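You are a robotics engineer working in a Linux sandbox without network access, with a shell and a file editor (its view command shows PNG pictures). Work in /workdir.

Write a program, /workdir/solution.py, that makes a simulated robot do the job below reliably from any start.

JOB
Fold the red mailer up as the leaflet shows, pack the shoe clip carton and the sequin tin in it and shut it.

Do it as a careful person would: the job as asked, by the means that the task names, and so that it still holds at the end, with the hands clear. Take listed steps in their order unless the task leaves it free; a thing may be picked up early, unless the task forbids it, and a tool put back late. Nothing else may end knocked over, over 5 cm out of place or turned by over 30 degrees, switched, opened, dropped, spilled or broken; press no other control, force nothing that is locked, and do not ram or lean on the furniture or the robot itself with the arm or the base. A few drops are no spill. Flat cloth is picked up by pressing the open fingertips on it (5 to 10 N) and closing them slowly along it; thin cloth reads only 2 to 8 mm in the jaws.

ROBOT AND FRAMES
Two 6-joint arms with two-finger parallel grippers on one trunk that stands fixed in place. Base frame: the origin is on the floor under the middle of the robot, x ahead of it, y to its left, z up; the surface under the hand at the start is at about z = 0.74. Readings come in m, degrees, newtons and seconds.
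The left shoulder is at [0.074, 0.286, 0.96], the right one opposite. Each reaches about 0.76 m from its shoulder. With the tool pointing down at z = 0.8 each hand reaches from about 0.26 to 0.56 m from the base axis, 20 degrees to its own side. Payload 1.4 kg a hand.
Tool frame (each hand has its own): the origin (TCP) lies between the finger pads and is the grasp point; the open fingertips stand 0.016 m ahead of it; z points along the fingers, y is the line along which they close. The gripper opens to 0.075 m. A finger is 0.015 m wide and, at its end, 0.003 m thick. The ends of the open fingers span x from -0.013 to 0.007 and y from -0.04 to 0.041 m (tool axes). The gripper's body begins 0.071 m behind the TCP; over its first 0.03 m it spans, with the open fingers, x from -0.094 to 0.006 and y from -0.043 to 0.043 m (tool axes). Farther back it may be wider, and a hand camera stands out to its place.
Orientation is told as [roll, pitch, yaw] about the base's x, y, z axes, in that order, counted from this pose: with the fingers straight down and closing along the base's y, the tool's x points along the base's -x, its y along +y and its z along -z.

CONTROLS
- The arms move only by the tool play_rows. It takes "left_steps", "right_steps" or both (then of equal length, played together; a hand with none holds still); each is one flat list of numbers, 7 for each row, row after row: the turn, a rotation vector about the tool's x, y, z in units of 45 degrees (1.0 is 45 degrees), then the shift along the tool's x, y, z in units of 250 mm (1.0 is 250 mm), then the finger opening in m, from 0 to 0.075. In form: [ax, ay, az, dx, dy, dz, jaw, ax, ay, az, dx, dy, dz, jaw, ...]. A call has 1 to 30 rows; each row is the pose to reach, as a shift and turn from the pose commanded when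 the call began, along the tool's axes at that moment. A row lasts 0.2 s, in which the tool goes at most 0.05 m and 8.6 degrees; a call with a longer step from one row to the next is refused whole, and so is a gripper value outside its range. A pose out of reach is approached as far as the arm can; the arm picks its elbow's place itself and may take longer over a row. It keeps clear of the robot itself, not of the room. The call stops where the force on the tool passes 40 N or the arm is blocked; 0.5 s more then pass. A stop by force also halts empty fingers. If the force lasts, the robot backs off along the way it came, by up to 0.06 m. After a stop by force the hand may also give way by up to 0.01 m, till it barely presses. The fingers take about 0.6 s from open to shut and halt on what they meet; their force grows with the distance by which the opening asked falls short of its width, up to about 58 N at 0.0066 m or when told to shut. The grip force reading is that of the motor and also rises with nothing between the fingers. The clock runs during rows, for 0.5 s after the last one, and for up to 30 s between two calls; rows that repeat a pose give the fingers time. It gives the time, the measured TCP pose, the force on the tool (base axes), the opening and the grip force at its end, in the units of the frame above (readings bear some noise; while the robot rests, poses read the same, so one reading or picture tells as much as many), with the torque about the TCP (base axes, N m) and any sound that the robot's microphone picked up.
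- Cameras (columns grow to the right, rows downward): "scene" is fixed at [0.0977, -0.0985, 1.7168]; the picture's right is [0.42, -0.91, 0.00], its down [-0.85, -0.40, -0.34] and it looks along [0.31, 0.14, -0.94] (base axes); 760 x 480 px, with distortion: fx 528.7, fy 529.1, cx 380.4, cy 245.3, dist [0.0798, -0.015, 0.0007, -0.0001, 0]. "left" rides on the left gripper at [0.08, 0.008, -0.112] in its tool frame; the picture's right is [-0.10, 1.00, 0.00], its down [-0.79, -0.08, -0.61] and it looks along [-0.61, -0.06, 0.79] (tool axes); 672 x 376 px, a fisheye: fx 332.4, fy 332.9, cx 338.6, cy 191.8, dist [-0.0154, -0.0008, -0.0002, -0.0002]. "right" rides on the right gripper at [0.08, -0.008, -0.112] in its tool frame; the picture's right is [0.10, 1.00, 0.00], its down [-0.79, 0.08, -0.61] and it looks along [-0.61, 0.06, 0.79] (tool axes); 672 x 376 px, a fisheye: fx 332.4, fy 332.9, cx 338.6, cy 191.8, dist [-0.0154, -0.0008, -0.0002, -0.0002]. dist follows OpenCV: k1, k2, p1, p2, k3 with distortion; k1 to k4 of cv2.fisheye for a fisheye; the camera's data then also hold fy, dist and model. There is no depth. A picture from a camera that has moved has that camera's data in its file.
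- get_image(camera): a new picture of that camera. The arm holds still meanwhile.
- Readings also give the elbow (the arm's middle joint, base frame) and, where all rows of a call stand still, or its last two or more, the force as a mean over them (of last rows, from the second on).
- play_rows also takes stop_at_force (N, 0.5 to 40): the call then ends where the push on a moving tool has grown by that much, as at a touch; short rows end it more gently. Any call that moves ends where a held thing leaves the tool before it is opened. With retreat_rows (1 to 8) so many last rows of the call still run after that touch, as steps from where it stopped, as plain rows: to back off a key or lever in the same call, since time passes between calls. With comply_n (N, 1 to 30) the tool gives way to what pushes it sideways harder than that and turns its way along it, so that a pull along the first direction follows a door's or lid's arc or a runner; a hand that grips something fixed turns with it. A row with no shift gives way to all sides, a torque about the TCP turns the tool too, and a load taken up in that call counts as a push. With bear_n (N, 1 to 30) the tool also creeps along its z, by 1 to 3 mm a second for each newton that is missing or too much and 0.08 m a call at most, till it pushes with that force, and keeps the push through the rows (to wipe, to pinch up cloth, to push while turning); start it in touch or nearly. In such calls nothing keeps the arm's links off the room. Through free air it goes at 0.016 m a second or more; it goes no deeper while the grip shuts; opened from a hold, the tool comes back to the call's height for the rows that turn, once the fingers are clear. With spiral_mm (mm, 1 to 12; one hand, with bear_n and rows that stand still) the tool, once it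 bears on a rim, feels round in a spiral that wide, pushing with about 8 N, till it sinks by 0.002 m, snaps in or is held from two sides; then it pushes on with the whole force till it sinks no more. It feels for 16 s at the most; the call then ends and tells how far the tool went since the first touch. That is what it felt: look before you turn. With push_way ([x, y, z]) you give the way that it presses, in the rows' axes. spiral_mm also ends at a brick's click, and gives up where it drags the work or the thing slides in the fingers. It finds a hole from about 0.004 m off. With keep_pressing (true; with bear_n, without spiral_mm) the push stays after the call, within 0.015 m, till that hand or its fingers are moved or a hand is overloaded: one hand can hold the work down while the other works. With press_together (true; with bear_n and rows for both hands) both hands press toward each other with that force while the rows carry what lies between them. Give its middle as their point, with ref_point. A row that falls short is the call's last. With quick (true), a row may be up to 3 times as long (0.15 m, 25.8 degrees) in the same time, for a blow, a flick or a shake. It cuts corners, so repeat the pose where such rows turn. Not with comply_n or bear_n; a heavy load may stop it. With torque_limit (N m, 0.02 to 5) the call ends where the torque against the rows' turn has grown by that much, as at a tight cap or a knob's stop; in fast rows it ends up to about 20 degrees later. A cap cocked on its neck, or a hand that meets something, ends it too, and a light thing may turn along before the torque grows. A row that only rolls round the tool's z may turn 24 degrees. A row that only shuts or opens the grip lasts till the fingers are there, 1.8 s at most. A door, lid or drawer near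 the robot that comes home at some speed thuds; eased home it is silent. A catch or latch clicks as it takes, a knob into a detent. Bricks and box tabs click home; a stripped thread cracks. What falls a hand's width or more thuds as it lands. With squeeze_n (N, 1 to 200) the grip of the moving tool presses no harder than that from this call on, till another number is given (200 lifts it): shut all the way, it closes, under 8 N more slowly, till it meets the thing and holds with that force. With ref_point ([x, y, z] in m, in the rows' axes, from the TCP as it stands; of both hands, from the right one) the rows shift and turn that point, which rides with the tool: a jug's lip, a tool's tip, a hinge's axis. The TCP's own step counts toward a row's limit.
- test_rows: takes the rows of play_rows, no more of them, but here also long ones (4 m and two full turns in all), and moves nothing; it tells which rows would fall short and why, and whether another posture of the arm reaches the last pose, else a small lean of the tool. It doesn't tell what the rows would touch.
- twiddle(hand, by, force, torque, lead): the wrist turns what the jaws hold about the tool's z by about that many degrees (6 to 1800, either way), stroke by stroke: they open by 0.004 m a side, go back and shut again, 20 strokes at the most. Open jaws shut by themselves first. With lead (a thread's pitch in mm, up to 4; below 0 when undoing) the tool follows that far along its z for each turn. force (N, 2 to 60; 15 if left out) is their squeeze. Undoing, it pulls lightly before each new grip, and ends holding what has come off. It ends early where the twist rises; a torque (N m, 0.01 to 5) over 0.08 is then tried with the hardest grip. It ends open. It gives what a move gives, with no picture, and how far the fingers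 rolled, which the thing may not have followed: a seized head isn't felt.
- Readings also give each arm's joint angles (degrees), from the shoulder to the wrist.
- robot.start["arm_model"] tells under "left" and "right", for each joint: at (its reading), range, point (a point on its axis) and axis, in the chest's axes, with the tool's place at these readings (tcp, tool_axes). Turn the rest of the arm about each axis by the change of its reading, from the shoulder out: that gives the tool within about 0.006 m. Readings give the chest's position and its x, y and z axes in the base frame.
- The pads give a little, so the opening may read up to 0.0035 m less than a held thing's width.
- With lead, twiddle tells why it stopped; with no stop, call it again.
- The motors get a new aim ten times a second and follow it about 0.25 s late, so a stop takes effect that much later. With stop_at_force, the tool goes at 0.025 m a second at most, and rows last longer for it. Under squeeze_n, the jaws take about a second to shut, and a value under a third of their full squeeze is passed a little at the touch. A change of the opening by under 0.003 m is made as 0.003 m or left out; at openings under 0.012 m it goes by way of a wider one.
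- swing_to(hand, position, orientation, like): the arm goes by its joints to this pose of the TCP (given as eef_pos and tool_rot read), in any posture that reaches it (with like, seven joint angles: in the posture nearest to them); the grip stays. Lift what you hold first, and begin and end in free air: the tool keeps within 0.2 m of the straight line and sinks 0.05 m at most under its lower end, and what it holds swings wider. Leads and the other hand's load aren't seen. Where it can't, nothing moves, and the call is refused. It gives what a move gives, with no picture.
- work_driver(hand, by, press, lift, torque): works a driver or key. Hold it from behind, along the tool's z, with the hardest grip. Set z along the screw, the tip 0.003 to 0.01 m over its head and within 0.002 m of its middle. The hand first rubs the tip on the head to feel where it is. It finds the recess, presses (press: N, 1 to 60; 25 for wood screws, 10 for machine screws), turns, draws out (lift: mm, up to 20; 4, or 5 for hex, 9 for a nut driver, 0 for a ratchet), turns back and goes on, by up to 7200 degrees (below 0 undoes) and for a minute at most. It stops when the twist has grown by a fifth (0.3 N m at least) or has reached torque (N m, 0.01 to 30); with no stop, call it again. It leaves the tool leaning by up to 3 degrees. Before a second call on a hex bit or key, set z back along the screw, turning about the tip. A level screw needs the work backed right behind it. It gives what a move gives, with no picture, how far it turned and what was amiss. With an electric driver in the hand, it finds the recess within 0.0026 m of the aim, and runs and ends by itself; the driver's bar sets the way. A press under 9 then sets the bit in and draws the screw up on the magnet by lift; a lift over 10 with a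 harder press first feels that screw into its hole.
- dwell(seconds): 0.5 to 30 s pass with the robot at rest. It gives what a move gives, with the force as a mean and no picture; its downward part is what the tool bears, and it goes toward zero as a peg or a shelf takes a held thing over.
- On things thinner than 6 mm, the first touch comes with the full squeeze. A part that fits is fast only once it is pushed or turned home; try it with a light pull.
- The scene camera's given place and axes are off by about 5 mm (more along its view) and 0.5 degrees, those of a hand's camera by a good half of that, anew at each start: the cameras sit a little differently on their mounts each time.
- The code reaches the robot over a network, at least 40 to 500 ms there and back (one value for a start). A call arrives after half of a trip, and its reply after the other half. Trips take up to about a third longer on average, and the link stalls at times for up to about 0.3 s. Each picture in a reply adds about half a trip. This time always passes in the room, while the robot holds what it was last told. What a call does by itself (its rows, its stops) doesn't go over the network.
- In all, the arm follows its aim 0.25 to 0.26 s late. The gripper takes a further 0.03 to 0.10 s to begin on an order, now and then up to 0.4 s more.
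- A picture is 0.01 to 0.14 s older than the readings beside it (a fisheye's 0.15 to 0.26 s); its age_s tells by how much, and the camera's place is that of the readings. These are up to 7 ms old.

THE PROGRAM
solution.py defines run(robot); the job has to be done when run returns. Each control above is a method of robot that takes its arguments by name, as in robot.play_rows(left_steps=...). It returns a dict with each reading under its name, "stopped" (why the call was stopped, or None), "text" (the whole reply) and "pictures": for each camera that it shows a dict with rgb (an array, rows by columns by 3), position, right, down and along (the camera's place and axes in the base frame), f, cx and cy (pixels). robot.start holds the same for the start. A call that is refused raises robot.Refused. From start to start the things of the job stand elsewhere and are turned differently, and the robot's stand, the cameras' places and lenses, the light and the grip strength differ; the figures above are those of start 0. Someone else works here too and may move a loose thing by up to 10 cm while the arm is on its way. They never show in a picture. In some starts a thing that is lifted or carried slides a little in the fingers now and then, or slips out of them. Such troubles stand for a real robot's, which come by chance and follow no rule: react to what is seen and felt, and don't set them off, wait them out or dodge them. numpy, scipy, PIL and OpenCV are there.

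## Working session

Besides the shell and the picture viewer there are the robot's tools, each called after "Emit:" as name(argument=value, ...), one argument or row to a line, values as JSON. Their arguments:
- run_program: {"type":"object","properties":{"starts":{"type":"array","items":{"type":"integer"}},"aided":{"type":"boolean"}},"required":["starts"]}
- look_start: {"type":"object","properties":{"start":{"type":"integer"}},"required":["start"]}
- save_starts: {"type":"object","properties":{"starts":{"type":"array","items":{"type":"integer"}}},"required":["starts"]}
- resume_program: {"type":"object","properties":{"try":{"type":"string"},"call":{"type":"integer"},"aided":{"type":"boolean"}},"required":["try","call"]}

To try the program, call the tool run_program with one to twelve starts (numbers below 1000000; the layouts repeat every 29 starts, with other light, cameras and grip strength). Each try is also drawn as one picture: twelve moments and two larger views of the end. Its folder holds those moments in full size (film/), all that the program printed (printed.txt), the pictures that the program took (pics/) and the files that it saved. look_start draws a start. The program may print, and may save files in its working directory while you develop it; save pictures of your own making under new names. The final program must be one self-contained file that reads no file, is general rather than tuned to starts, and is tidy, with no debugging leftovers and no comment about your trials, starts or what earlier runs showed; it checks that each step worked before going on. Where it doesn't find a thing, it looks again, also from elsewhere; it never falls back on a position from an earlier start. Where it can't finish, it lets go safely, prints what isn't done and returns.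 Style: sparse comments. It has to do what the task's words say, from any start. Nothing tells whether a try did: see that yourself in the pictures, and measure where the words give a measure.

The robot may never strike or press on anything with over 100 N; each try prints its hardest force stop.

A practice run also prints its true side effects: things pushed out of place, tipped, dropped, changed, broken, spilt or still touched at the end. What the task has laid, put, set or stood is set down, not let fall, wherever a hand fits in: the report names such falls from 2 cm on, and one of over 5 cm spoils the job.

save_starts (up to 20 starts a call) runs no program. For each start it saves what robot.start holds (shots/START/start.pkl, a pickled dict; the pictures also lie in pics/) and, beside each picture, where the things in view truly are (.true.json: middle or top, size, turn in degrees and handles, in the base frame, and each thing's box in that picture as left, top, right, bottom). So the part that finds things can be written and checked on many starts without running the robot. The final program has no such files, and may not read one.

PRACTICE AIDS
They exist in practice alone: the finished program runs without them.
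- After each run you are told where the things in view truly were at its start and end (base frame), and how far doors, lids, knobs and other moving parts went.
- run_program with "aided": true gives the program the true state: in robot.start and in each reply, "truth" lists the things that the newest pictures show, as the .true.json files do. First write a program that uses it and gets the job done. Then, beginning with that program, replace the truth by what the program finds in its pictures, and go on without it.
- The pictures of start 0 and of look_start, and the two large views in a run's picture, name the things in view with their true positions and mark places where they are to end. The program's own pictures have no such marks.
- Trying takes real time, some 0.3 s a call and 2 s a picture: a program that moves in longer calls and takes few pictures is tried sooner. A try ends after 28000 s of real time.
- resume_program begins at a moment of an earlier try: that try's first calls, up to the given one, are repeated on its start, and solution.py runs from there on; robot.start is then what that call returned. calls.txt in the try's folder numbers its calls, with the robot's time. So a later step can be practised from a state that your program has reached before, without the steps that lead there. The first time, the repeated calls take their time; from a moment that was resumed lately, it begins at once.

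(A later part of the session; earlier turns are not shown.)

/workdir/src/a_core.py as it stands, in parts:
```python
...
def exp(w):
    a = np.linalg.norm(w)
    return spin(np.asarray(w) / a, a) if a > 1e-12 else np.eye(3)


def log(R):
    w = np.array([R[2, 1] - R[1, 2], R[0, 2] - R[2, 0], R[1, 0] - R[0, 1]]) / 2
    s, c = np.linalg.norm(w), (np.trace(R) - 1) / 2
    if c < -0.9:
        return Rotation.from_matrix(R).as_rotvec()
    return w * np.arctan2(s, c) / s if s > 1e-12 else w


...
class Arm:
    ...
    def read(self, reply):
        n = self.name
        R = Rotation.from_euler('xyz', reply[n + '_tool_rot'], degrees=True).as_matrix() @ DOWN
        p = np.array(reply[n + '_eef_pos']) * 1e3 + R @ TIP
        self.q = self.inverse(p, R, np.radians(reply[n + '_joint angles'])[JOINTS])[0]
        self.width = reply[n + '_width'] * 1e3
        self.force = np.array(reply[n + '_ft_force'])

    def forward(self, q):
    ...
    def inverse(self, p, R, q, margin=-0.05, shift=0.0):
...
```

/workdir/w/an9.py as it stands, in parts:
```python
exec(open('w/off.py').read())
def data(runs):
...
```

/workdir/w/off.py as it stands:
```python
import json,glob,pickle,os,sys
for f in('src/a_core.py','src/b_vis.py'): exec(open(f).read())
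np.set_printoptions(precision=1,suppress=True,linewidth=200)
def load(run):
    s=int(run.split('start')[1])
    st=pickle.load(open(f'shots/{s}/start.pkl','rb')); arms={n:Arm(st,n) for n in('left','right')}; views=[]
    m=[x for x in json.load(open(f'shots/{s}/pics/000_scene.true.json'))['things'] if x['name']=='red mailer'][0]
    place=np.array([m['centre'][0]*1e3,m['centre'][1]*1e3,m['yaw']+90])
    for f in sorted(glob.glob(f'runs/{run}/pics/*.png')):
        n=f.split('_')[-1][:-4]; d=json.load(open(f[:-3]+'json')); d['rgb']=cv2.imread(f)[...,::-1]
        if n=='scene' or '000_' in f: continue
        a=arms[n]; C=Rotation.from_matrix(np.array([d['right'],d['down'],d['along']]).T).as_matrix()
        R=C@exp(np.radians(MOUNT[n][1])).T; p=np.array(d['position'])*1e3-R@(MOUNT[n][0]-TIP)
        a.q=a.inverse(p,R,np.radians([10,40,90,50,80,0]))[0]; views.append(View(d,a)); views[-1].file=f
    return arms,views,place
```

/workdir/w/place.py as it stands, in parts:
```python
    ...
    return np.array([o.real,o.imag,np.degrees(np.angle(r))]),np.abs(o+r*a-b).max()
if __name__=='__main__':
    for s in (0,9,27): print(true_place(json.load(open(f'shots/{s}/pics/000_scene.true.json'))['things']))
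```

```bash
cd /workdir; cat > w/an13.py <<'E'
exec(open('w/off.py').read())
import collections
st=pickle.load(open('shots/27/start.pkl','rb')); A={n:Arm(st,n) for n in('left','right')}
D=pickle.load(open('runs/013_start27/log.pkl','rb'))
print(collections.Counter((d[0],re.sub(r'[\d.]+ (m|deg)','',d[-1].split(';')[0])[:110]) for d in D).most_common(14))
pairs=[];body=[]
q0=np.radians([30,40,90,40,80,0])
for d in D:
    t=d[-1]
    m=re.findall(r'(\w+) hand would fall short: row ([\d, ]+) \(row (\d): ([^;]*); short by ([\d.]+) m and ([\d.]+)',t)
    if len(m)!=1 or m[0][2]!='2' or float(m[0][5])>.5: continue
    s=float(m[0][4])*1e3
    if d[0]=='pair' and 'other arm' in m[0][3] and m[0][0]!=d[1]:
        _,n,pa,Ra,pb0,pb1,Rb,j,_=d; a=A[n]; b=A[m[0][0]]; pb=pb1+b.side*s*Y
        pairs.append((n,a.inverse(pa,Ra,q0)[0],j[0],b.name,b.inverse(pb,Rb,q0)[0],j[1],np.linalg.norm(pa-pb),s))
    if d[0]=='body' and 'body' in m[0][3]:
        _,n,p0,p1,Ra,_=d; body.append((n,A[n].inverse(p1+s*X,Ra,q0)[0],p1+s*X,Ra))
print(len(pairs),len(body)); print(np.percentile([p[6] for p in pairs],[0,2,10,25,50,75,100]))
print(np.sort([p[7] for p in pairs])[100:140])
pickle.dump((pairs,body),open('w/coll.pkl','wb'))
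a=A['right']
for q in ([0,40,90,50,90,0],):
    p,R,ax,pt=a.forward(np.radians(q)); print(p,R,ax,pt,sep='\n')
for b in body[:25]: print(b[0],b[2].round(),(-b[3][:,2]).round(2).tolist(),np.degrees(b[1]).round())
E
python w/an13.py
```

```text
[(('pair', 'left hand would fall short: row 2 (row 2: the arm would meet the other arm'), 309), (('pair', 'right hand would fall short: row 2 (row 2: the arm would meet the other arm'), 297), (('body', "right hand would fall short: row 2 (row 2: the arm would meet the robot's body"), 145), (('body', "left hand would fall short: row 2 (row 2: the arm would meet the robot's body"), 142), (('pair', 'every row is in reach'), 76), (('body', 'left hand would fall short: row 2 (row 2: joint 6 at its end (1 is at the shoulder)'), 6), (('pair', "right hand would fall short: row 1, 2 (row 1: the arm would meet the robot's body"), 5), (('pair', "left hand would fall short: row 1, 2 (row 1: the arm would meet the robot's body"), 5), (('pair', "right hand would fall short: row 2 (row 2: the arm would meet the robot's body"), 3), (('body', 'right hand would fall short: row 2 (row 2: joint 6 at its end (1 is at the shoulder)'), 3), (('pair', "left hand would fall short: row 2 (row 2: the arm would meet the robot's body"), 2), (('body', 'right hand would fall short: row 2 (row 2: joint 3 at its end (1 is at the shoulder)'), 2), (('pair', 'right hand would fall short: row 2 (row 2: joint 3 at its end (1 is at the shoulder)'), 1), (('pair', "left hand would fall short: row 2 (row 2: the arm can't take that pose from this posture"), 1)]
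605 287
[ 19.5  35.9  54.7  80.7 115.3 158.3 287.4]
[61. 61. 62. 63. 63. 64. 65. 65. 66. 66. 66. 66. 67. 67. 68. 68. 68. 68. 69. 69. 70. 71. 72. 72. 72. 73. 74. 74. 74. 74. 75. 75. 75. 77. 77. 77. 77. 78. 78. 79.]
[ 431.9 -300.   794.4]
[[-1. -0.  0.]
 [-0.  1. -0.]
 [-0. -0. -1.]]
[[ 0.  0.  1.]
 [ 0.  1.  0.]
 [ 0.  1. -0.]
 [ 0.  1. -0.]
 [-1.  0. -0.]
 [ 0. -0. -1.]]
[[  59.9 -299.9  919.1]
 [  80.  -299.9  960. ]
 [ 249.6 -299.9 1162.3]
 [ 475.9 -299.9 1050.8]
 [ 515.3 -299.9  976.8]
 [ 475.9 -299.9  941.5]]
left [243. 115. 743.] [-0.22, -0.35, 0.91] [ 63.  39. 117.  37. 111. -20.]
right [ 333. -291.  803.] [-0.67, 0.29, 0.68] [ 22.  -1. 162. -18. 121.   3.]
left [234.  60. 748.] [-0.09, -0.12, 0.99] [ 61.  35. 113.  35.  98. -18.]
right [ 307. -187.  810.] [-0.35, -0.77, 0.53] [-10.  17. 152. -10.  35.  12.]
left [314. 275. 772.] [-0.61, -0.23, 0.76] [ 30.   9. 161. -19. 120. -20.]
right [296.  15. 786.] [-0.25, -0.66, 0.71] [ 40.  24. 140. -24.  70.  42.]
left [173.  77. 788.] [-0.04, 0.02, 1.0] [ 56.  13. 134.  31.  91.  56.]
right [ 219. -159.  819.] [-0.03, -0.51, 0.86] [ 29. -15. 154.  24.  64. -52.]
left [256. 109. 785.] [-0.54, 0.08, 0.84] [ 63.  10. 146.   3. 116. -10.]
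right [235. -13. 796.] [-0.12, -0.03, 0.99] [ 65.  28. 109.  38.  95. -25.]
left [235. 246. 809.] [-0.4, -0.74, 0.54] [ 58.  36. 128.  53. 137.  24.]
right [ 230. -218.  791.] [-0.07, -0.03, 1.0] [ 11.  -6. 154.  28.  89.  78.]
left [241. 312. 749.] [-0.15, 0.14, 0.98] [-26.   9. 157.   9.  79.  50.]
right [334. -12. 799.] [-0.81, 0.29, 0.51] [ 68.  45. 100.  32. 150.  25.]
left [197.  -8. 754.] [-0.08, -0.12, 0.99] [ 65.  39. 102.  43.  97.  46.]
right [ 286. -173.  815.] [-0.3, 0.79, 0.53] [ 53.  39. 106.  75. 136. 107.]
left [269. 253. 807.] [-0.59, -0.15, 0.79] [ 17. -34. 175.   6. 109.  85.]
right [229.   7. 747.] [-0.04, -0.79, 0.61] [ 47.  30. 152. -46.  59. -11.]
left [243.  73. 808.] [-0.57, 0.07, 0.82] [ 66.   7. 140.  13. 119.  25.]
right [178.  16. 771.] [-0.01, -0.09, 1.0] [ 62.  28. 116.  30.  88.  56.]
left [275. 302. 795.] [-0.05, -0.41, 0.91] [ 30.  11. 146.  34. 112. -94.]
right [ 284. -118.  816.] [-0.61, 0.22, 0.76] [ 56.   2. 145.  20. 129. 106.]
left [270. 302. 808.] [-0.46, 0.39, 0.8] [-16. -21. 164.  14.  60. -65.]
right [ 275. -128.  754.] [-0.12, 0.02, 0.99] [ 51.  21. 135.  20.  96. -69.]
left [281. 134. 785.] [-0.31, -0.16, 0.94] [ 58.  20. 134.  25. 110. -59.]
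```

```bash
cd /workdir; cat > w/an14.py <<'E'
exec(open('w/off.py').read())
st=pickle.load(open('shots/27/start.pkl','rb')); A={n:Arm(st,n) for n in('left','right')}
pairs,body=pickle.load(open('w/coll.pkl','rb'))
def frames(a,q):
    p,R,ax,pt=a.forward(q); s=a.side
    F=[(p,R*[1,s,1])]
    F.append((pt[5],np.c_[-ax[4],np.cross(ax[5],ax[4])*s,-ax[5]]))
    f=np.cross(ax[3],ax[4]); F.append((pt[3],np.c_[-ax[4],ax[3]*s,f]))
    for i in(2,1):
        d=pt[i+1]-pt[i]; d/=np.linalg.norm(d); F.append((pt[i],np.c_[d,ax[3]*s,np.cross(d,ax[3])]))
    return np.array([np.c_[R,p] for p,R in F])
if __name__=='__main__':
  for n in A: print(frames(A[n],np.radians([0,40,90,50,90,0]))[:3].round(1))
def seg(a,b,c,d):
    u,v,w=b-a,d-c,a-c; A_=(u*u).sum(-1)+1e-6;B_=(u*v).sum(-1);C_=(v*v).sum(-1)+1e-6;D_=(u*w).sum(-1);E_=(v*w).sum(-1)
    s=np.clip((B_*E_-C_*D_)/(A_*C_-B_*B_+1e-3),0,1); t=np.clip((B_*s+E_)/C_,0,1); s=np.clip((B_*t-D_)/A_,0,1)
    return np.linalg.norm(w+s[...,None]*u-t[...,None]*v,axis=-1)
# frame, jaw sign, mirror, a, b, r
C0=[('fing',0,1,[3,2,-2],[0,8,-70],6),('slope',0,1,[-3,2,-2],[-70,8,-62],6),('rackA',0,2,[-4,33,-86],[-84,33,-86],15),('rackB',0,0,[-2,-33,-86],[-2,33,-86],15),('rackC',0,0,[-86,-33,-86],[-86,33,-86],15),
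('motor',0,0,[-44,0,-110],[-44,0,-175],36),('cam',0,0,[85,-6,-132],[85,22,-132],24),('stalk',0,0,[0,0,-130],[70,8,-145],15),
('l5',1,0,[0,0,35],[45,0,35],36),('l4',2,0,[70,0,-74],[75,0,0],34),('l4b',2,0,[0,-25,0],[0,25,0],34),('l4c',2,0,[0,0,0],[70,0,0],25),('fore',3,0,[0,0,50],[230,0,0],32)]
def caps(F,jaw,x):
    x=x.reshape(-1,7); a=[];b=[];r=[];nm=[]
    for (name,f,k,*_),c in zip(C0,x):
        for s in((1,-1) if k else (1,)):
            off=np.outer(jaw/2*s*(k==1),Y)
            for l,pnt in((a,c[:3]),(b,c[3:6])): l.append(np.einsum('nij,nj->ni',F[:,f,:,:3],pnt*[1,s,1]+off)+F[:,f,:,3])
            r.append(c[6]); nm.append(name)
    return np.stack(a,1),np.stack(b,1),np.array(r),nm
def dist(Fa,ja,Fb,jb,x):
    a,b,r,nm=caps(Fa,ja,x); c,d,_,_=caps(Fb,jb,x)
    return seg(a[:,:,None],b[:,:,None],c[:,None],d[:,None])-r[:,None]-r,nm
if __name__=='__main__':
  Fa=np.array([frames(A[p[0]],p[1]) for p in pairs]); Fb=np.array([frames(A[p[3]],p[4]) for p in pairs]); ja=np.array([p[2] for p in pairs]); jb=np.array([p[5] for p in pairs])
  x0=np.array([np.r_[c[3],c[4],c[5]] for c in C0],float).ravel(); x=x0.copy()
  import collections
  def rep(x):
    D,nm=dist(Fa,ja,Fb,jb,x); m=D.reshape(len(D),-1); k=m.argmin(1); d=m.min(1); print(np.percentile(d,[1,5,25,50,75,95,99]))
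    G=collections.defaultdict(list)
    for kk,dd in zip(k,d): G[nm[kk//len(nm)]].append(dd); G[nm[kk%len(nm)]].append(dd)
    print({n:(len(v),round(np.median(v),1),round(np.std(v),1)) for n,v in G.items()})
  rep(x)
  for T in(6,3,1):
    def res(x):
        m=dist(Fa,ja,Fb,jb,x)[0].reshape(len(Fa),-1); d=m.min(1); w=np.exp(-(m-d[:,None])/T)
        return np.r_[(m*w).sum(1)/w.sum(1)/2,(x-x0)/12]
    x=least_squares(res,x,loss='soft_l1',max_nfev=8).x; rep(x)
  for c,v in zip(C0,x.reshape(-1,7)): print(c[0],v)
  np.save('w/caps.npy',x)
E
time python w/an14.py 2>&1 | sed 's/np.float64//g'
```

```text
[[[  -1.    -0.    -0.   431.8]
  [  -0.     1.     0.   300.2]
  [   0.     0.    -1.   794.4]]

 [[  -1.    -0.    -0.   475.8]
  [  -0.     1.     0.   300.1]
  [   0.     0.    -1.   941.4]]

 [[  -1.    -0.    -0.   475.8]
  [  -0.     1.    -0.   300.1]
  [   0.     0.    -1.  1050.6]]]
[[[  -1.     0.     0.   431.9]
  [  -0.    -1.    -0.  -300. ]
  [  -0.     0.    -1.   794.4]]

 [[   1.    -0.    -0.   475.9]
  [  -0.    -1.     0.  -299.9]
  [   0.     0.     1.   941.5]]

 [[   1.    -0.    -0.   475.9]
  [  -0.    -1.     0.  -299.9]
  [   0.     0.     1.  1050.8]]]
[-49.4 -39.  -21.5  -8.6   6.   32.8  49.4]
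{'l4': (99, (-4.4), (17.4)), 'motor': (153, (-14.4), (26.7)), 'cam': (211, (-21.5), (22.5)), 'l5': (50, (-24.8), (21.1)), 'rackC': (245, (1.6), (19.0)), 'rackB': (69, (-7.0), (17.0)), 'rackA': (128, (-14.1), (18.2)), 'slope': (113, (-6.1), (17.4)), 'stalk': (28, (-18.8), (9.1)), 'l4b': (57, (-1.7), (23.3)), 'fing': (52, (-7.7), (17.9)), 'fore': (5, (-22.6), (11.2))}
[-17.  -14.6 -10.9  -6.9  -2.5   3.7  10.1]
{'l4': (67, (-4.8), (5.8)), 'stalk': (180, (-7.2), (7.1)), 'slope': (276, (-9.5), (4.8)), 'fing': (130, (-6.1), (4.9)), 'rackC': (78, (-3.6), (4.4)), 'motor': (213, (-8.6), (6.2)), 'rackA': (176, (-5.0), (5.8)), 'l4b': (46, (-6.9), (9.4)), 'l4c': (28, (-7.8), (4.8)), 'rackB': (16, (2.0), (3.6))}
[-6.1 -5.2 -3.6 -1.9  0.9  6.4 12.5]
{'rackB': (57, (-1.2), (4.4)), 'fing': (228, (-2.0), (3.6)), 'motor': (105, (-1.9), (4.2)), 'rackA': (223, (-1.7), (3.9)), 'rackC': (115, (-1.2), (3.4)), 'stalk': (152, (-1.4), (3.8)), 'slope': (180, (-2.5), (3.3)), 'l4b': (36, (-2.2), (4.7)), 'l4': (109, (-1.8), (3.7)), 'l4c': (2, (1.1), (0.2)), 'fore': (2, (8.2), (2.3)), 'cam': (1, (14.7), (0.0))}
[-4.3 -3.6 -2.  -0.5  1.3  6.2 11.5]
{'rackB': (52, (-0.0), (3.5)), 'fing': (224, (-0.7), (3.4)), 'motor': (95, (-0.4), (3.9)), 'rackA': (214, (-0.3), (3.8)), 'rackC': (126, (-0.5), (3.1)), 'stalk': (138, (-0.9), (2.8)), 'cam': (51, (-0.7), (3.1)), 'l4': (102, (-0.4), (3.0)), 'l4b': (35, (-0.5), (2.4)), 'slope': (161, (-0.7), (2.6)), 'l4c': (5, (-0.2), (0.6)), 'fore': (7, (-0.6), (2.3))}
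fing [  58.8   19.9   56.1   -3.9   51.1 -168.2    2.2]
slope [   0.2  -87.5    8.7  -64.1   65.3 -102.5    0.9]
rackA [ -56.7  105.1 -112.1 -253.3   48.9 -162.2    2.2]
rackB [ 63.3 -29.5 -45.8  37.4  22.1 -61.8   2.9]
rackC [-86.6 -48.5 -93.  -91.8  80.1 -99.3   1.9]
motor [-107.5   57.1 -209.6  -88.2 -141.2 -181.1    1.5]
cam [  84.6  -21.8 -114.   198.8 -152.4 -131.1    1.7]
stalk [ -21.9  -46.9  -63.4  165.9 -101.8 -259.7    2.1]
l5 [-84.6 -31.6  14.   45.4   1.4 -38.1 -77.9]
l4 [ 102.9    7.5 -147.4  -10.9  -73.   -57.3    2.7]
l4b [ 20.8   8.   78.7 -64.9  49.3 -54.9   1.9]
l4c [-31.5 -16.6  -5.4  -2.1  -8.2 -13.5   0. ]
fore [  1.3  -1.9  54.1 230.4   7.9  -2.8   0.8]
real	0m38.437s
user	0m33.338s
sys	0m6.576s
```

```bash
cd /workdir; python - <<'E'
s=open('w/an14.py').read()
s=s.replace("F.append((pt[5],np.c_[-ax[4],np.cross(ax[5],ax[4])*s,-ax[5]]))","fw=s*ax[4]; F.append((pt[5],np.c_[fw,np.cross(-R[:,2],fw)*s,-R[:,2]]))")
s=s.replace("f=np.cross(ax[3],ax[4]); F.append((pt[3],np.c_[-ax[4],ax[3]*s,f]))","F.append((pt[3],np.c_[fw,ax[3]*s,np.cross(fw,ax[3])]))")
s=s.replace("  for n in A: print(frames(A[n],np.radians([0,40,90,50,90,0]))[:3].round(1))","  pass")
s=s.replace("(x-x0)/12]","(x-x0)/np.tile([9]*6+[4],len(C0)),np.minimum(dist(Fa,ja,Fb2,jb,x)[0].min((1,2))-3,0)/2,np.maximum(dist(Fa,ja,Fb3,jb,x)[0].min((1,2))+2,0)/2,np.minimum(x[6::7]-4,0)*5]")
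s=s.replace("  import collections","  import collections\n  sd=np.array([A[p[3]].side for p in pairs]); Fb2=Fb.copy(); Fb2[:,:,1,3]+=sd[:,None]*12; Fb3=Fb.copy(); Fb3[:,:,1,3]-=sd[:,None]*8")
s=s.replace("for T in(6,3,1)","for T in(3,1)").replace("max_nfev=8","max_nfev=15")
open('w/an14.py','w').write(s)
E
time python w/an14.py 2>&1 | sed 's/np.float64//g'
```

```text
[-47.7 -37.3 -23.1 -13.6  -5.4   3.8  17.5]
{'l4': (405, (-7.1), (9.5)), 'motor': (104, (-27.9), (13.4)), 'cam': (183, (-24.5), (13.7)), 'l5': (45, (-16.7), (11.4)), 'stalk': (28, (-21.5), (7.9)), 'rackA': (98, (-18.7), (11.0)), 'slope': (66, (-12.4), (12.5)), 'rackC': (117, (-8.8), (13.4)), 'l4b': (70, (-12.5), (9.8)), 'fing': (33, (-14.8), (13.4)), 'rackB': (44, (-19.3), (10.9)), 'l4c': (1, (-11.1), (0.0)), 'fore': (16, (-13.1), (15.1))}
[-9.2 -7.7 -3.4 -1.   1.4  5.7 11.4]
{'l4': (505, (-1.5), (4.6)), 'slope': (39, (-0.5), (2.1)), 'stalk': (65, (-1.2), (3.5)), 'l5': (173, (-1.3), (3.5)), 'rackA': (98, (0.0), (3.9)), 'l4b': (110, (-1.4), (4.0)), 'rackB': (21, (-1.0), (2.2)), 'rackC': (81, (-1.0), (4.3)), 'fing': (45, (-0.9), (2.8)), 'cam': (41, (-0.5), (4.2)), 'fore': (21, (-1.8), (11.7)), 'l4c': (9, (-5.5), (6.2)), 'motor': (2, (-1.4), (0.3))}
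[-9.1 -5.8 -2.  -0.2  1.8  6.5  9.6]
{'l4': (498, (-0.4), (3.6)), 'slope': (48, (0.2), (2.1)), 'cam': (47, (-0.3), (4.1)), 'l5': (165, (-0.5), (3.6)), 'stalk': (61, (-0.6), (3.9)), 'rackA': (110, (0.7), (3.7)), 'rackC': (74, (-0.3), (3.6)), 'l4b': (101, (-0.3), (4.0)), 'rackB': (28, (-0.6), (1.6)), 'fing': (42, (0.5), (2.5)), 'fore': (28, (-0.6), (6.7)), 'l4c': (5, (-2.0), (3.2)), 'motor': (3, (0.0), (0.3))}
fing [  7.   10.3  -7.2  -2.7  29.5 -73.8   1.3]
slope [ -0.1   8.4  -5.6 -73.4  21.2 -52.8   0.6]
rackA [ -3.2  60.4 -87.6 -97.1  63.5 -74.    0.4]
rackB [  8.6 -28.8 -88.6   5.1  42.6 -90.8   1.2]
rackC [ -95.   -57.2  -87.7  -94.2   31.5 -101.4    1.8]
motor [ -54.5   18.  -132.2  -47.6   -5.  -175.6    3.8]
cam [  89.4   -2.4 -141.1   92.5    2.6 -148.7    3.9]
stalk [  11.9    0.6 -135.1  104.     3.5 -135.6    2.3]
l5 [-1.7  2.9 29.2 62.5 14.7 42.  36.3]
l4 [ 75.5  -6.1 -84.   72.8  -6.7 -55.2  25.2]
l4b [ 2.4 -3.9 -7.5 -8.2 27.2  6.2 46.4]
l4c [ -0.3  -1.1  -1.1  59.3  21.8 -10.3  14. ]
fore [  4.3 -57.6  47.1 209.4  -4.1  29.8  29.7]
real	2m51.033s
user	2m19.909s
sys	0m33.622s
```

```bash
cd /workdir; python - <<'E'
s=open('w/an14.py').read()
i=s.index("C0=["); j=s.index("def caps")
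s=s[:i]+"""C0=[('fing',0,1,[4,1,-3],[0,12,-70],5),('slope',0,1,[-2,1,-4],[-68,10,-62],5),('rackA',0,2,[-4,34,-86],[-84,34,-86],12),('rackB',0,0,[-3,-33,-86],[-3,33,-86],12),('rackC',0,0,[-84,-33,-86],[-84,33,-86],12),
('motor',0,0,[-44,0,-110],[-44,0,-170],30),('cam',0,0,[80,-2,-135],[80,16,-135],16),('stalk',0,0,[0,0,-135],[70,6,-135],10),
('l5',1,0,[0,0,30],[50,0,38],34),('l4',2,0,[72,0,-80],[72,0,-50],26),('l4b',2,0,[0,-15,0],[0,15,0],38),('l4c',2,0,[0,0,0],[55,0,-15],18),('fore',3,0,[0,0,50],[230,0,0],30)]
"""+s[j:]
s=s.replace("np.tile([9]*6+[4],len(C0))","np.tile([6]*6+[.02],len(C0))").replace("for T in(3,1)","for T in(1,)").replace("loss='soft_l1',max_nfev=15","max_nfev=10")
open('w/an14.py','w').write(s)
E
time python w/an14.py 2>&1 | sed 's/np.float64//g'
cat > w/an15.py <<'E'
__name__='x'
exec(open('w/an14.py').read())
x=np.load('w/caps.npy')
F=np.array([frames(A[b[0]],b[1]) for b in body]); sd=np.array([A[b[0]].side for b in body])
a,b,r,nm=caps(F,np.full(len(F),75.),x); keep=[i for i,n in enumerate(nm) if n not in('fore',)]
a,b,r=a[:,keep],b[:,keep],r[keep]; nm=[nm[i] for i in keep]
U=F[:,4]; M=np.c_[np.ones(len(F)),sd,np.ones(len(F))]
y0=np.array([0,0,500,0,0,1000,60, 60,300,860,60,300,950,45, 0,0,880,0,300,880,50, 0,0,0,264,0,0,35.])
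def D(y,sh=0):
    y=y.reshape(-1,7); out=[]
    for k,c in enumerate(y):
        p,q=(c[:3]*M,c[3:6]*M) if k<3 else (U[:,:,:3]@c[:3]+U[:,:,3],U[:,:,:3]@c[3:6]+U[:,:,3])
        out.append(seg(a+sh*X,b+sh*X,p[:,None],q[:,None])-r-c[6])
    return np.stack(out,1)
y=least_squares(lambda y:np.r_[D(y).min((1,2))/3,(y-y0)/40],y0,loss='soft_l1').x
print(y.reshape(-1,7)); d=D(y); print(np.percentile(d.min((1,2)),[1,5,25,50,75,95,99]))
import collections; k=d.reshape(len(d),-1).argmin(1); print(collections.Counter((int(i//len(nm)),nm[i%len(nm)]) for i in k))
np.save('w/body.npy',y)
E
python w/an15.py
```

```text
[-34.2 -24.3 -12.3  -1.6   5.9  15.7  22.6]
{'l4': (302, (6.6), (7.3)), 'l5': (101, (-1.4), (7.5)), 'cam': (145, (-10.9), (13.0)), 'rackA': (194, (-6.6), (12.3)), 'slope': (105, (-6.3), (10.2)), 'motor': (77, (-20.9), (12.5)), 'stalk': (32, (-9.3), (9.0)), 'l4b': (49, (4.2), (5.3)), 'rackC': (83, (-3.9), (12.9)), 'fing': (66, (-6.8), (12.0)), 'rackB': (49, (-12.3), (10.3)), 'fore': (7, (1.7), (19.8))}
[-18.7 -11.7  -5.5  -1.8   1.9   7.2  11.9]
{'l4': (464, (-0.7), (4.7)), 'fing': (86, (-4.0), (5.8)), 'slope': (51, (-4.3), (4.7)), 'rackB': (24, (-4.2), (5.6)), 'rackC': (165, (-4.1), (7.0)), 'stalk': (24, (-5.6), (5.6)), 'l4b': (78, (-0.4), (4.8)), 'motor': (49, (-1.8), (5.0)), 'cam': (104, (-3.3), (6.4)), 'rackA': (66, (-4.2), (7.7)), 'fore': (20, (0.6), (5.3)), 'l5': (74, (-1.4), (4.8)), 'l4c': (5, (3.6), (3.1))}
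fing [  7.8  -4.1   2.6  -1.6  19.8 -53.4   4.9]
slope [-20.9   4.2   0.8 -40.3  -0.6 -34.2   5. ]
rackA [-41.2  38.4 -89.1 -42.8  36.2 -90.6  11.9]
rackB [ -1.8  15.7 -90.7  -0.   17.1 -90.1  12. ]
rackC [-91.3 -41.6 -87.9 -82.7  23.1 -87.7  11.8]
motor [ -44.1    0.6 -165.7  -44.     0.9 -166.8   30. ]
cam [  84.     5.1 -135.9   85.3    4.2 -139.1   16. ]
stalk [  53.1    6.2 -130.2   69.3    4.7 -133.7   10. ]
l5 [ 1.4  5.2 35.1 42.1  6.7 30.9 34. ]
l4 [ 79.8  -2.5 -85.4  78.1  -0.5 -55.6  26. ]
l4b [  8.  -11.2  -6.2 -26.9  26.1  27.4  38. ]
l4c [  0.   -0.    0.   63.   13.1 -15.6  18. ]
fore [ 17.  -50.4  45.7 229.6  15.   19.6  30. ]
[[   0.     0.   500.    -0.    -0.  1000.    60. ]
 [  60.   300.   860.    60.   300.   950.    45. ]
 [  -2.6    0.   880.    -1.6  300.   880.    45.8]
 [ 256.3 -242.8   -9.7  271.7 -252.5  -24.9  298.9]]
[-5.3 -2.7 -0.7 -0.1  0.8  1.7  2.2]
Counter({(3, 'l4b'): 283, (3, 'cam'): 3, (3, 'l4'): 1})
real	1m7.325s
user	0m55.462s
sys	0m12.913s
```

```bash
cd /workdir; cat runs/008_start27/printed.txt | cut -c1-170
```

```text
[-0.9 -0.3  0. ] [(array([-0.5, -1.1,  1.9, -1.7, -1.4, -3. ]), array([ 2.5, -0.4, -3.7]), array([0.3, 1.5, 0.9, 0.9, 0.9, 0.5])), (array([-0.6,  0.9, -1.3,  1.8, -1.3, -
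#14 22s lean10 in |r aim[  25. -214.    0.] err[-1.6  4.6 -1.1] |  box[446. -19.  -1.] z1 t0 
#16 24s up |r aim[  25. -213.    3.] err[-1.4  3.8 -1.9] |  box[446. -19.  -1.] z1 t0 
#17 25s up |r aim[  25. -212.    7.] err[-1.4  2.7 -4.9] | row=1 box[446. -19.  -1.] z1 t0 
#18 26s up |r aim[  25. -211.   12.] err[-1.4  2.2 -5.5] | row=2 rwt=1 box[446. -19.  -1.] z1 t0 
#19 27s up |r aim[  25. -210.   20.] err[-1.4  4.1 -5. ] | riw=1 rwt=1 box[446. -19.  -1.] z1 t0 
#23 32s lean0 in |r aim[  25. -214.    0.] err[-3.5  4.4 -1.2] | riw=1 rwt=1 box[446. -19.  -1.] z1 t0 
#25 34s up |r aim[  25. -213.    3.] err[-2.7  3.5 -2.3] | riw=1 rwt=1 box[446. -19.  -1.] z1 t0 
#26 35s up |r aim[  25. -212.    7.] err[-3.2  2.8 -4.3] | riw=1 row=1 rwt=1 box[446. -19.  -1.] z1 t0 
#27 36s up |r aim[  25. -211.   12.] err[-3.2  1.6 -4.9] | riw=1 row=2 rwt=2 box[446. -19.  -1.] z1 t0 
#28 37s up |r aim[  25. -210.   20.] err[-3.5  0.6 -4.8] | riw=2 row=5 rwt=3 box[446. -19.  -1.] z1 t0 
#30 39s up20 |r aim[  25. -196.   39.] err[-3.7 -9.4 -6.9] | riw=5 row=10 rwt=6 box[446. -19.  -1.] z1 t0 
#31 40s up30 |r aim[  25. -175.   50.] err[ -3.8 -20.4  -3.4] | riw=14 row=10 rwt=15 box[446. -19.  -1.] z1 t0 
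#32 42s up45 |r aim[  25. -159.   71.] err[ -3.3 -12.   -0.9] | riw=15 row=12 rwt=42 box[446. -19.  -1.] z1 t0 
#33 44s up60 |r aim[  25. -138.   87.] err[-3.8 -8.8 -1.4] | riw=14 row=23 rwt=50 box[446. -19.  -1.] z1 t0 
#34 46s up75 |r aim[  25. -114.   97.] err[-2.6 -7.7  0.9] | riw=13 row=37 rwt=53 box[446. -19.  -1.] z1 t0 
#35 48s up90 |r aim[ 25. -88. 100.] err[-1.6 -5.4  2. ] | riw=12 row=52 rwt=56 box[446. -19.  -1.] z1 t0 
#36 50s up105 |r aim[ 25. -62.  97.] err[ 0.4 -4.4  2.6] | riw=11 row=68 rwt=58 box[446. -19.  -1.] z1 t0 
#37 52s up120 |r aim[ 25. -38.  87.] err[ 0.2 -0.6  2.9] | riw=10 row=85 rwt=58 box[446. -19.  -1.] z1 t0 
#38 53s up135 |r aim[ 25. -17.  71.] err[ -0.4 -15.   15.9] | riw=10 row=89 rwt=58 box[446. -19.  -1.] z1 t0 
#39 55s back |r aim[  25. -200.  100.] err[ -0.7 -13.9   4.6] | riw=1 row=43 rwt=36 box[446. -19.  -1.] z1 t0 
#42 58s later |r aim[  25. -200.  100.] err[ -0.4 -15.5   4.3] | riw=1 row=43 rwt=36 box[446. -19.  -1.] z1 t0 
```

View /workdir/runs/008_start27/film.png

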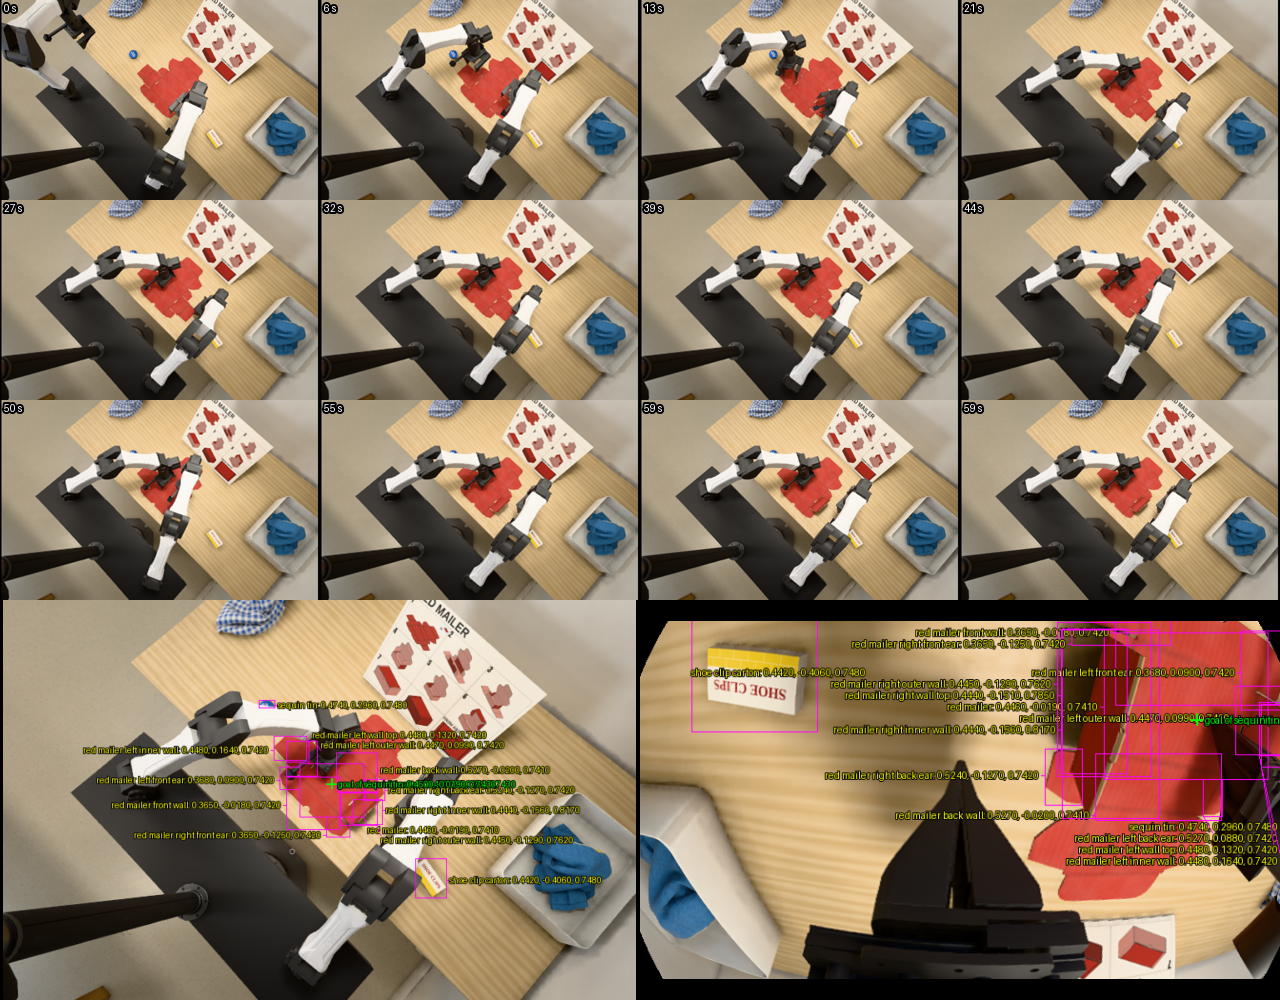

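```bash
cd /workdir; mkdir -p old; cp src/*.py old/; python - <<'E'
import cv2,numpy as np,glob
f=sorted(glob.glob('runs/008_start27/pics/*right.png'))[-1]
a=cv2.imread(f); b=cv2.resize(a[0:260,340:672],None,fx=3,fy=3,interpolation=cv2.INTER_CUBIC)
cv2.imwrite('w/v.png',b)
E
```

```text
(no output)
```

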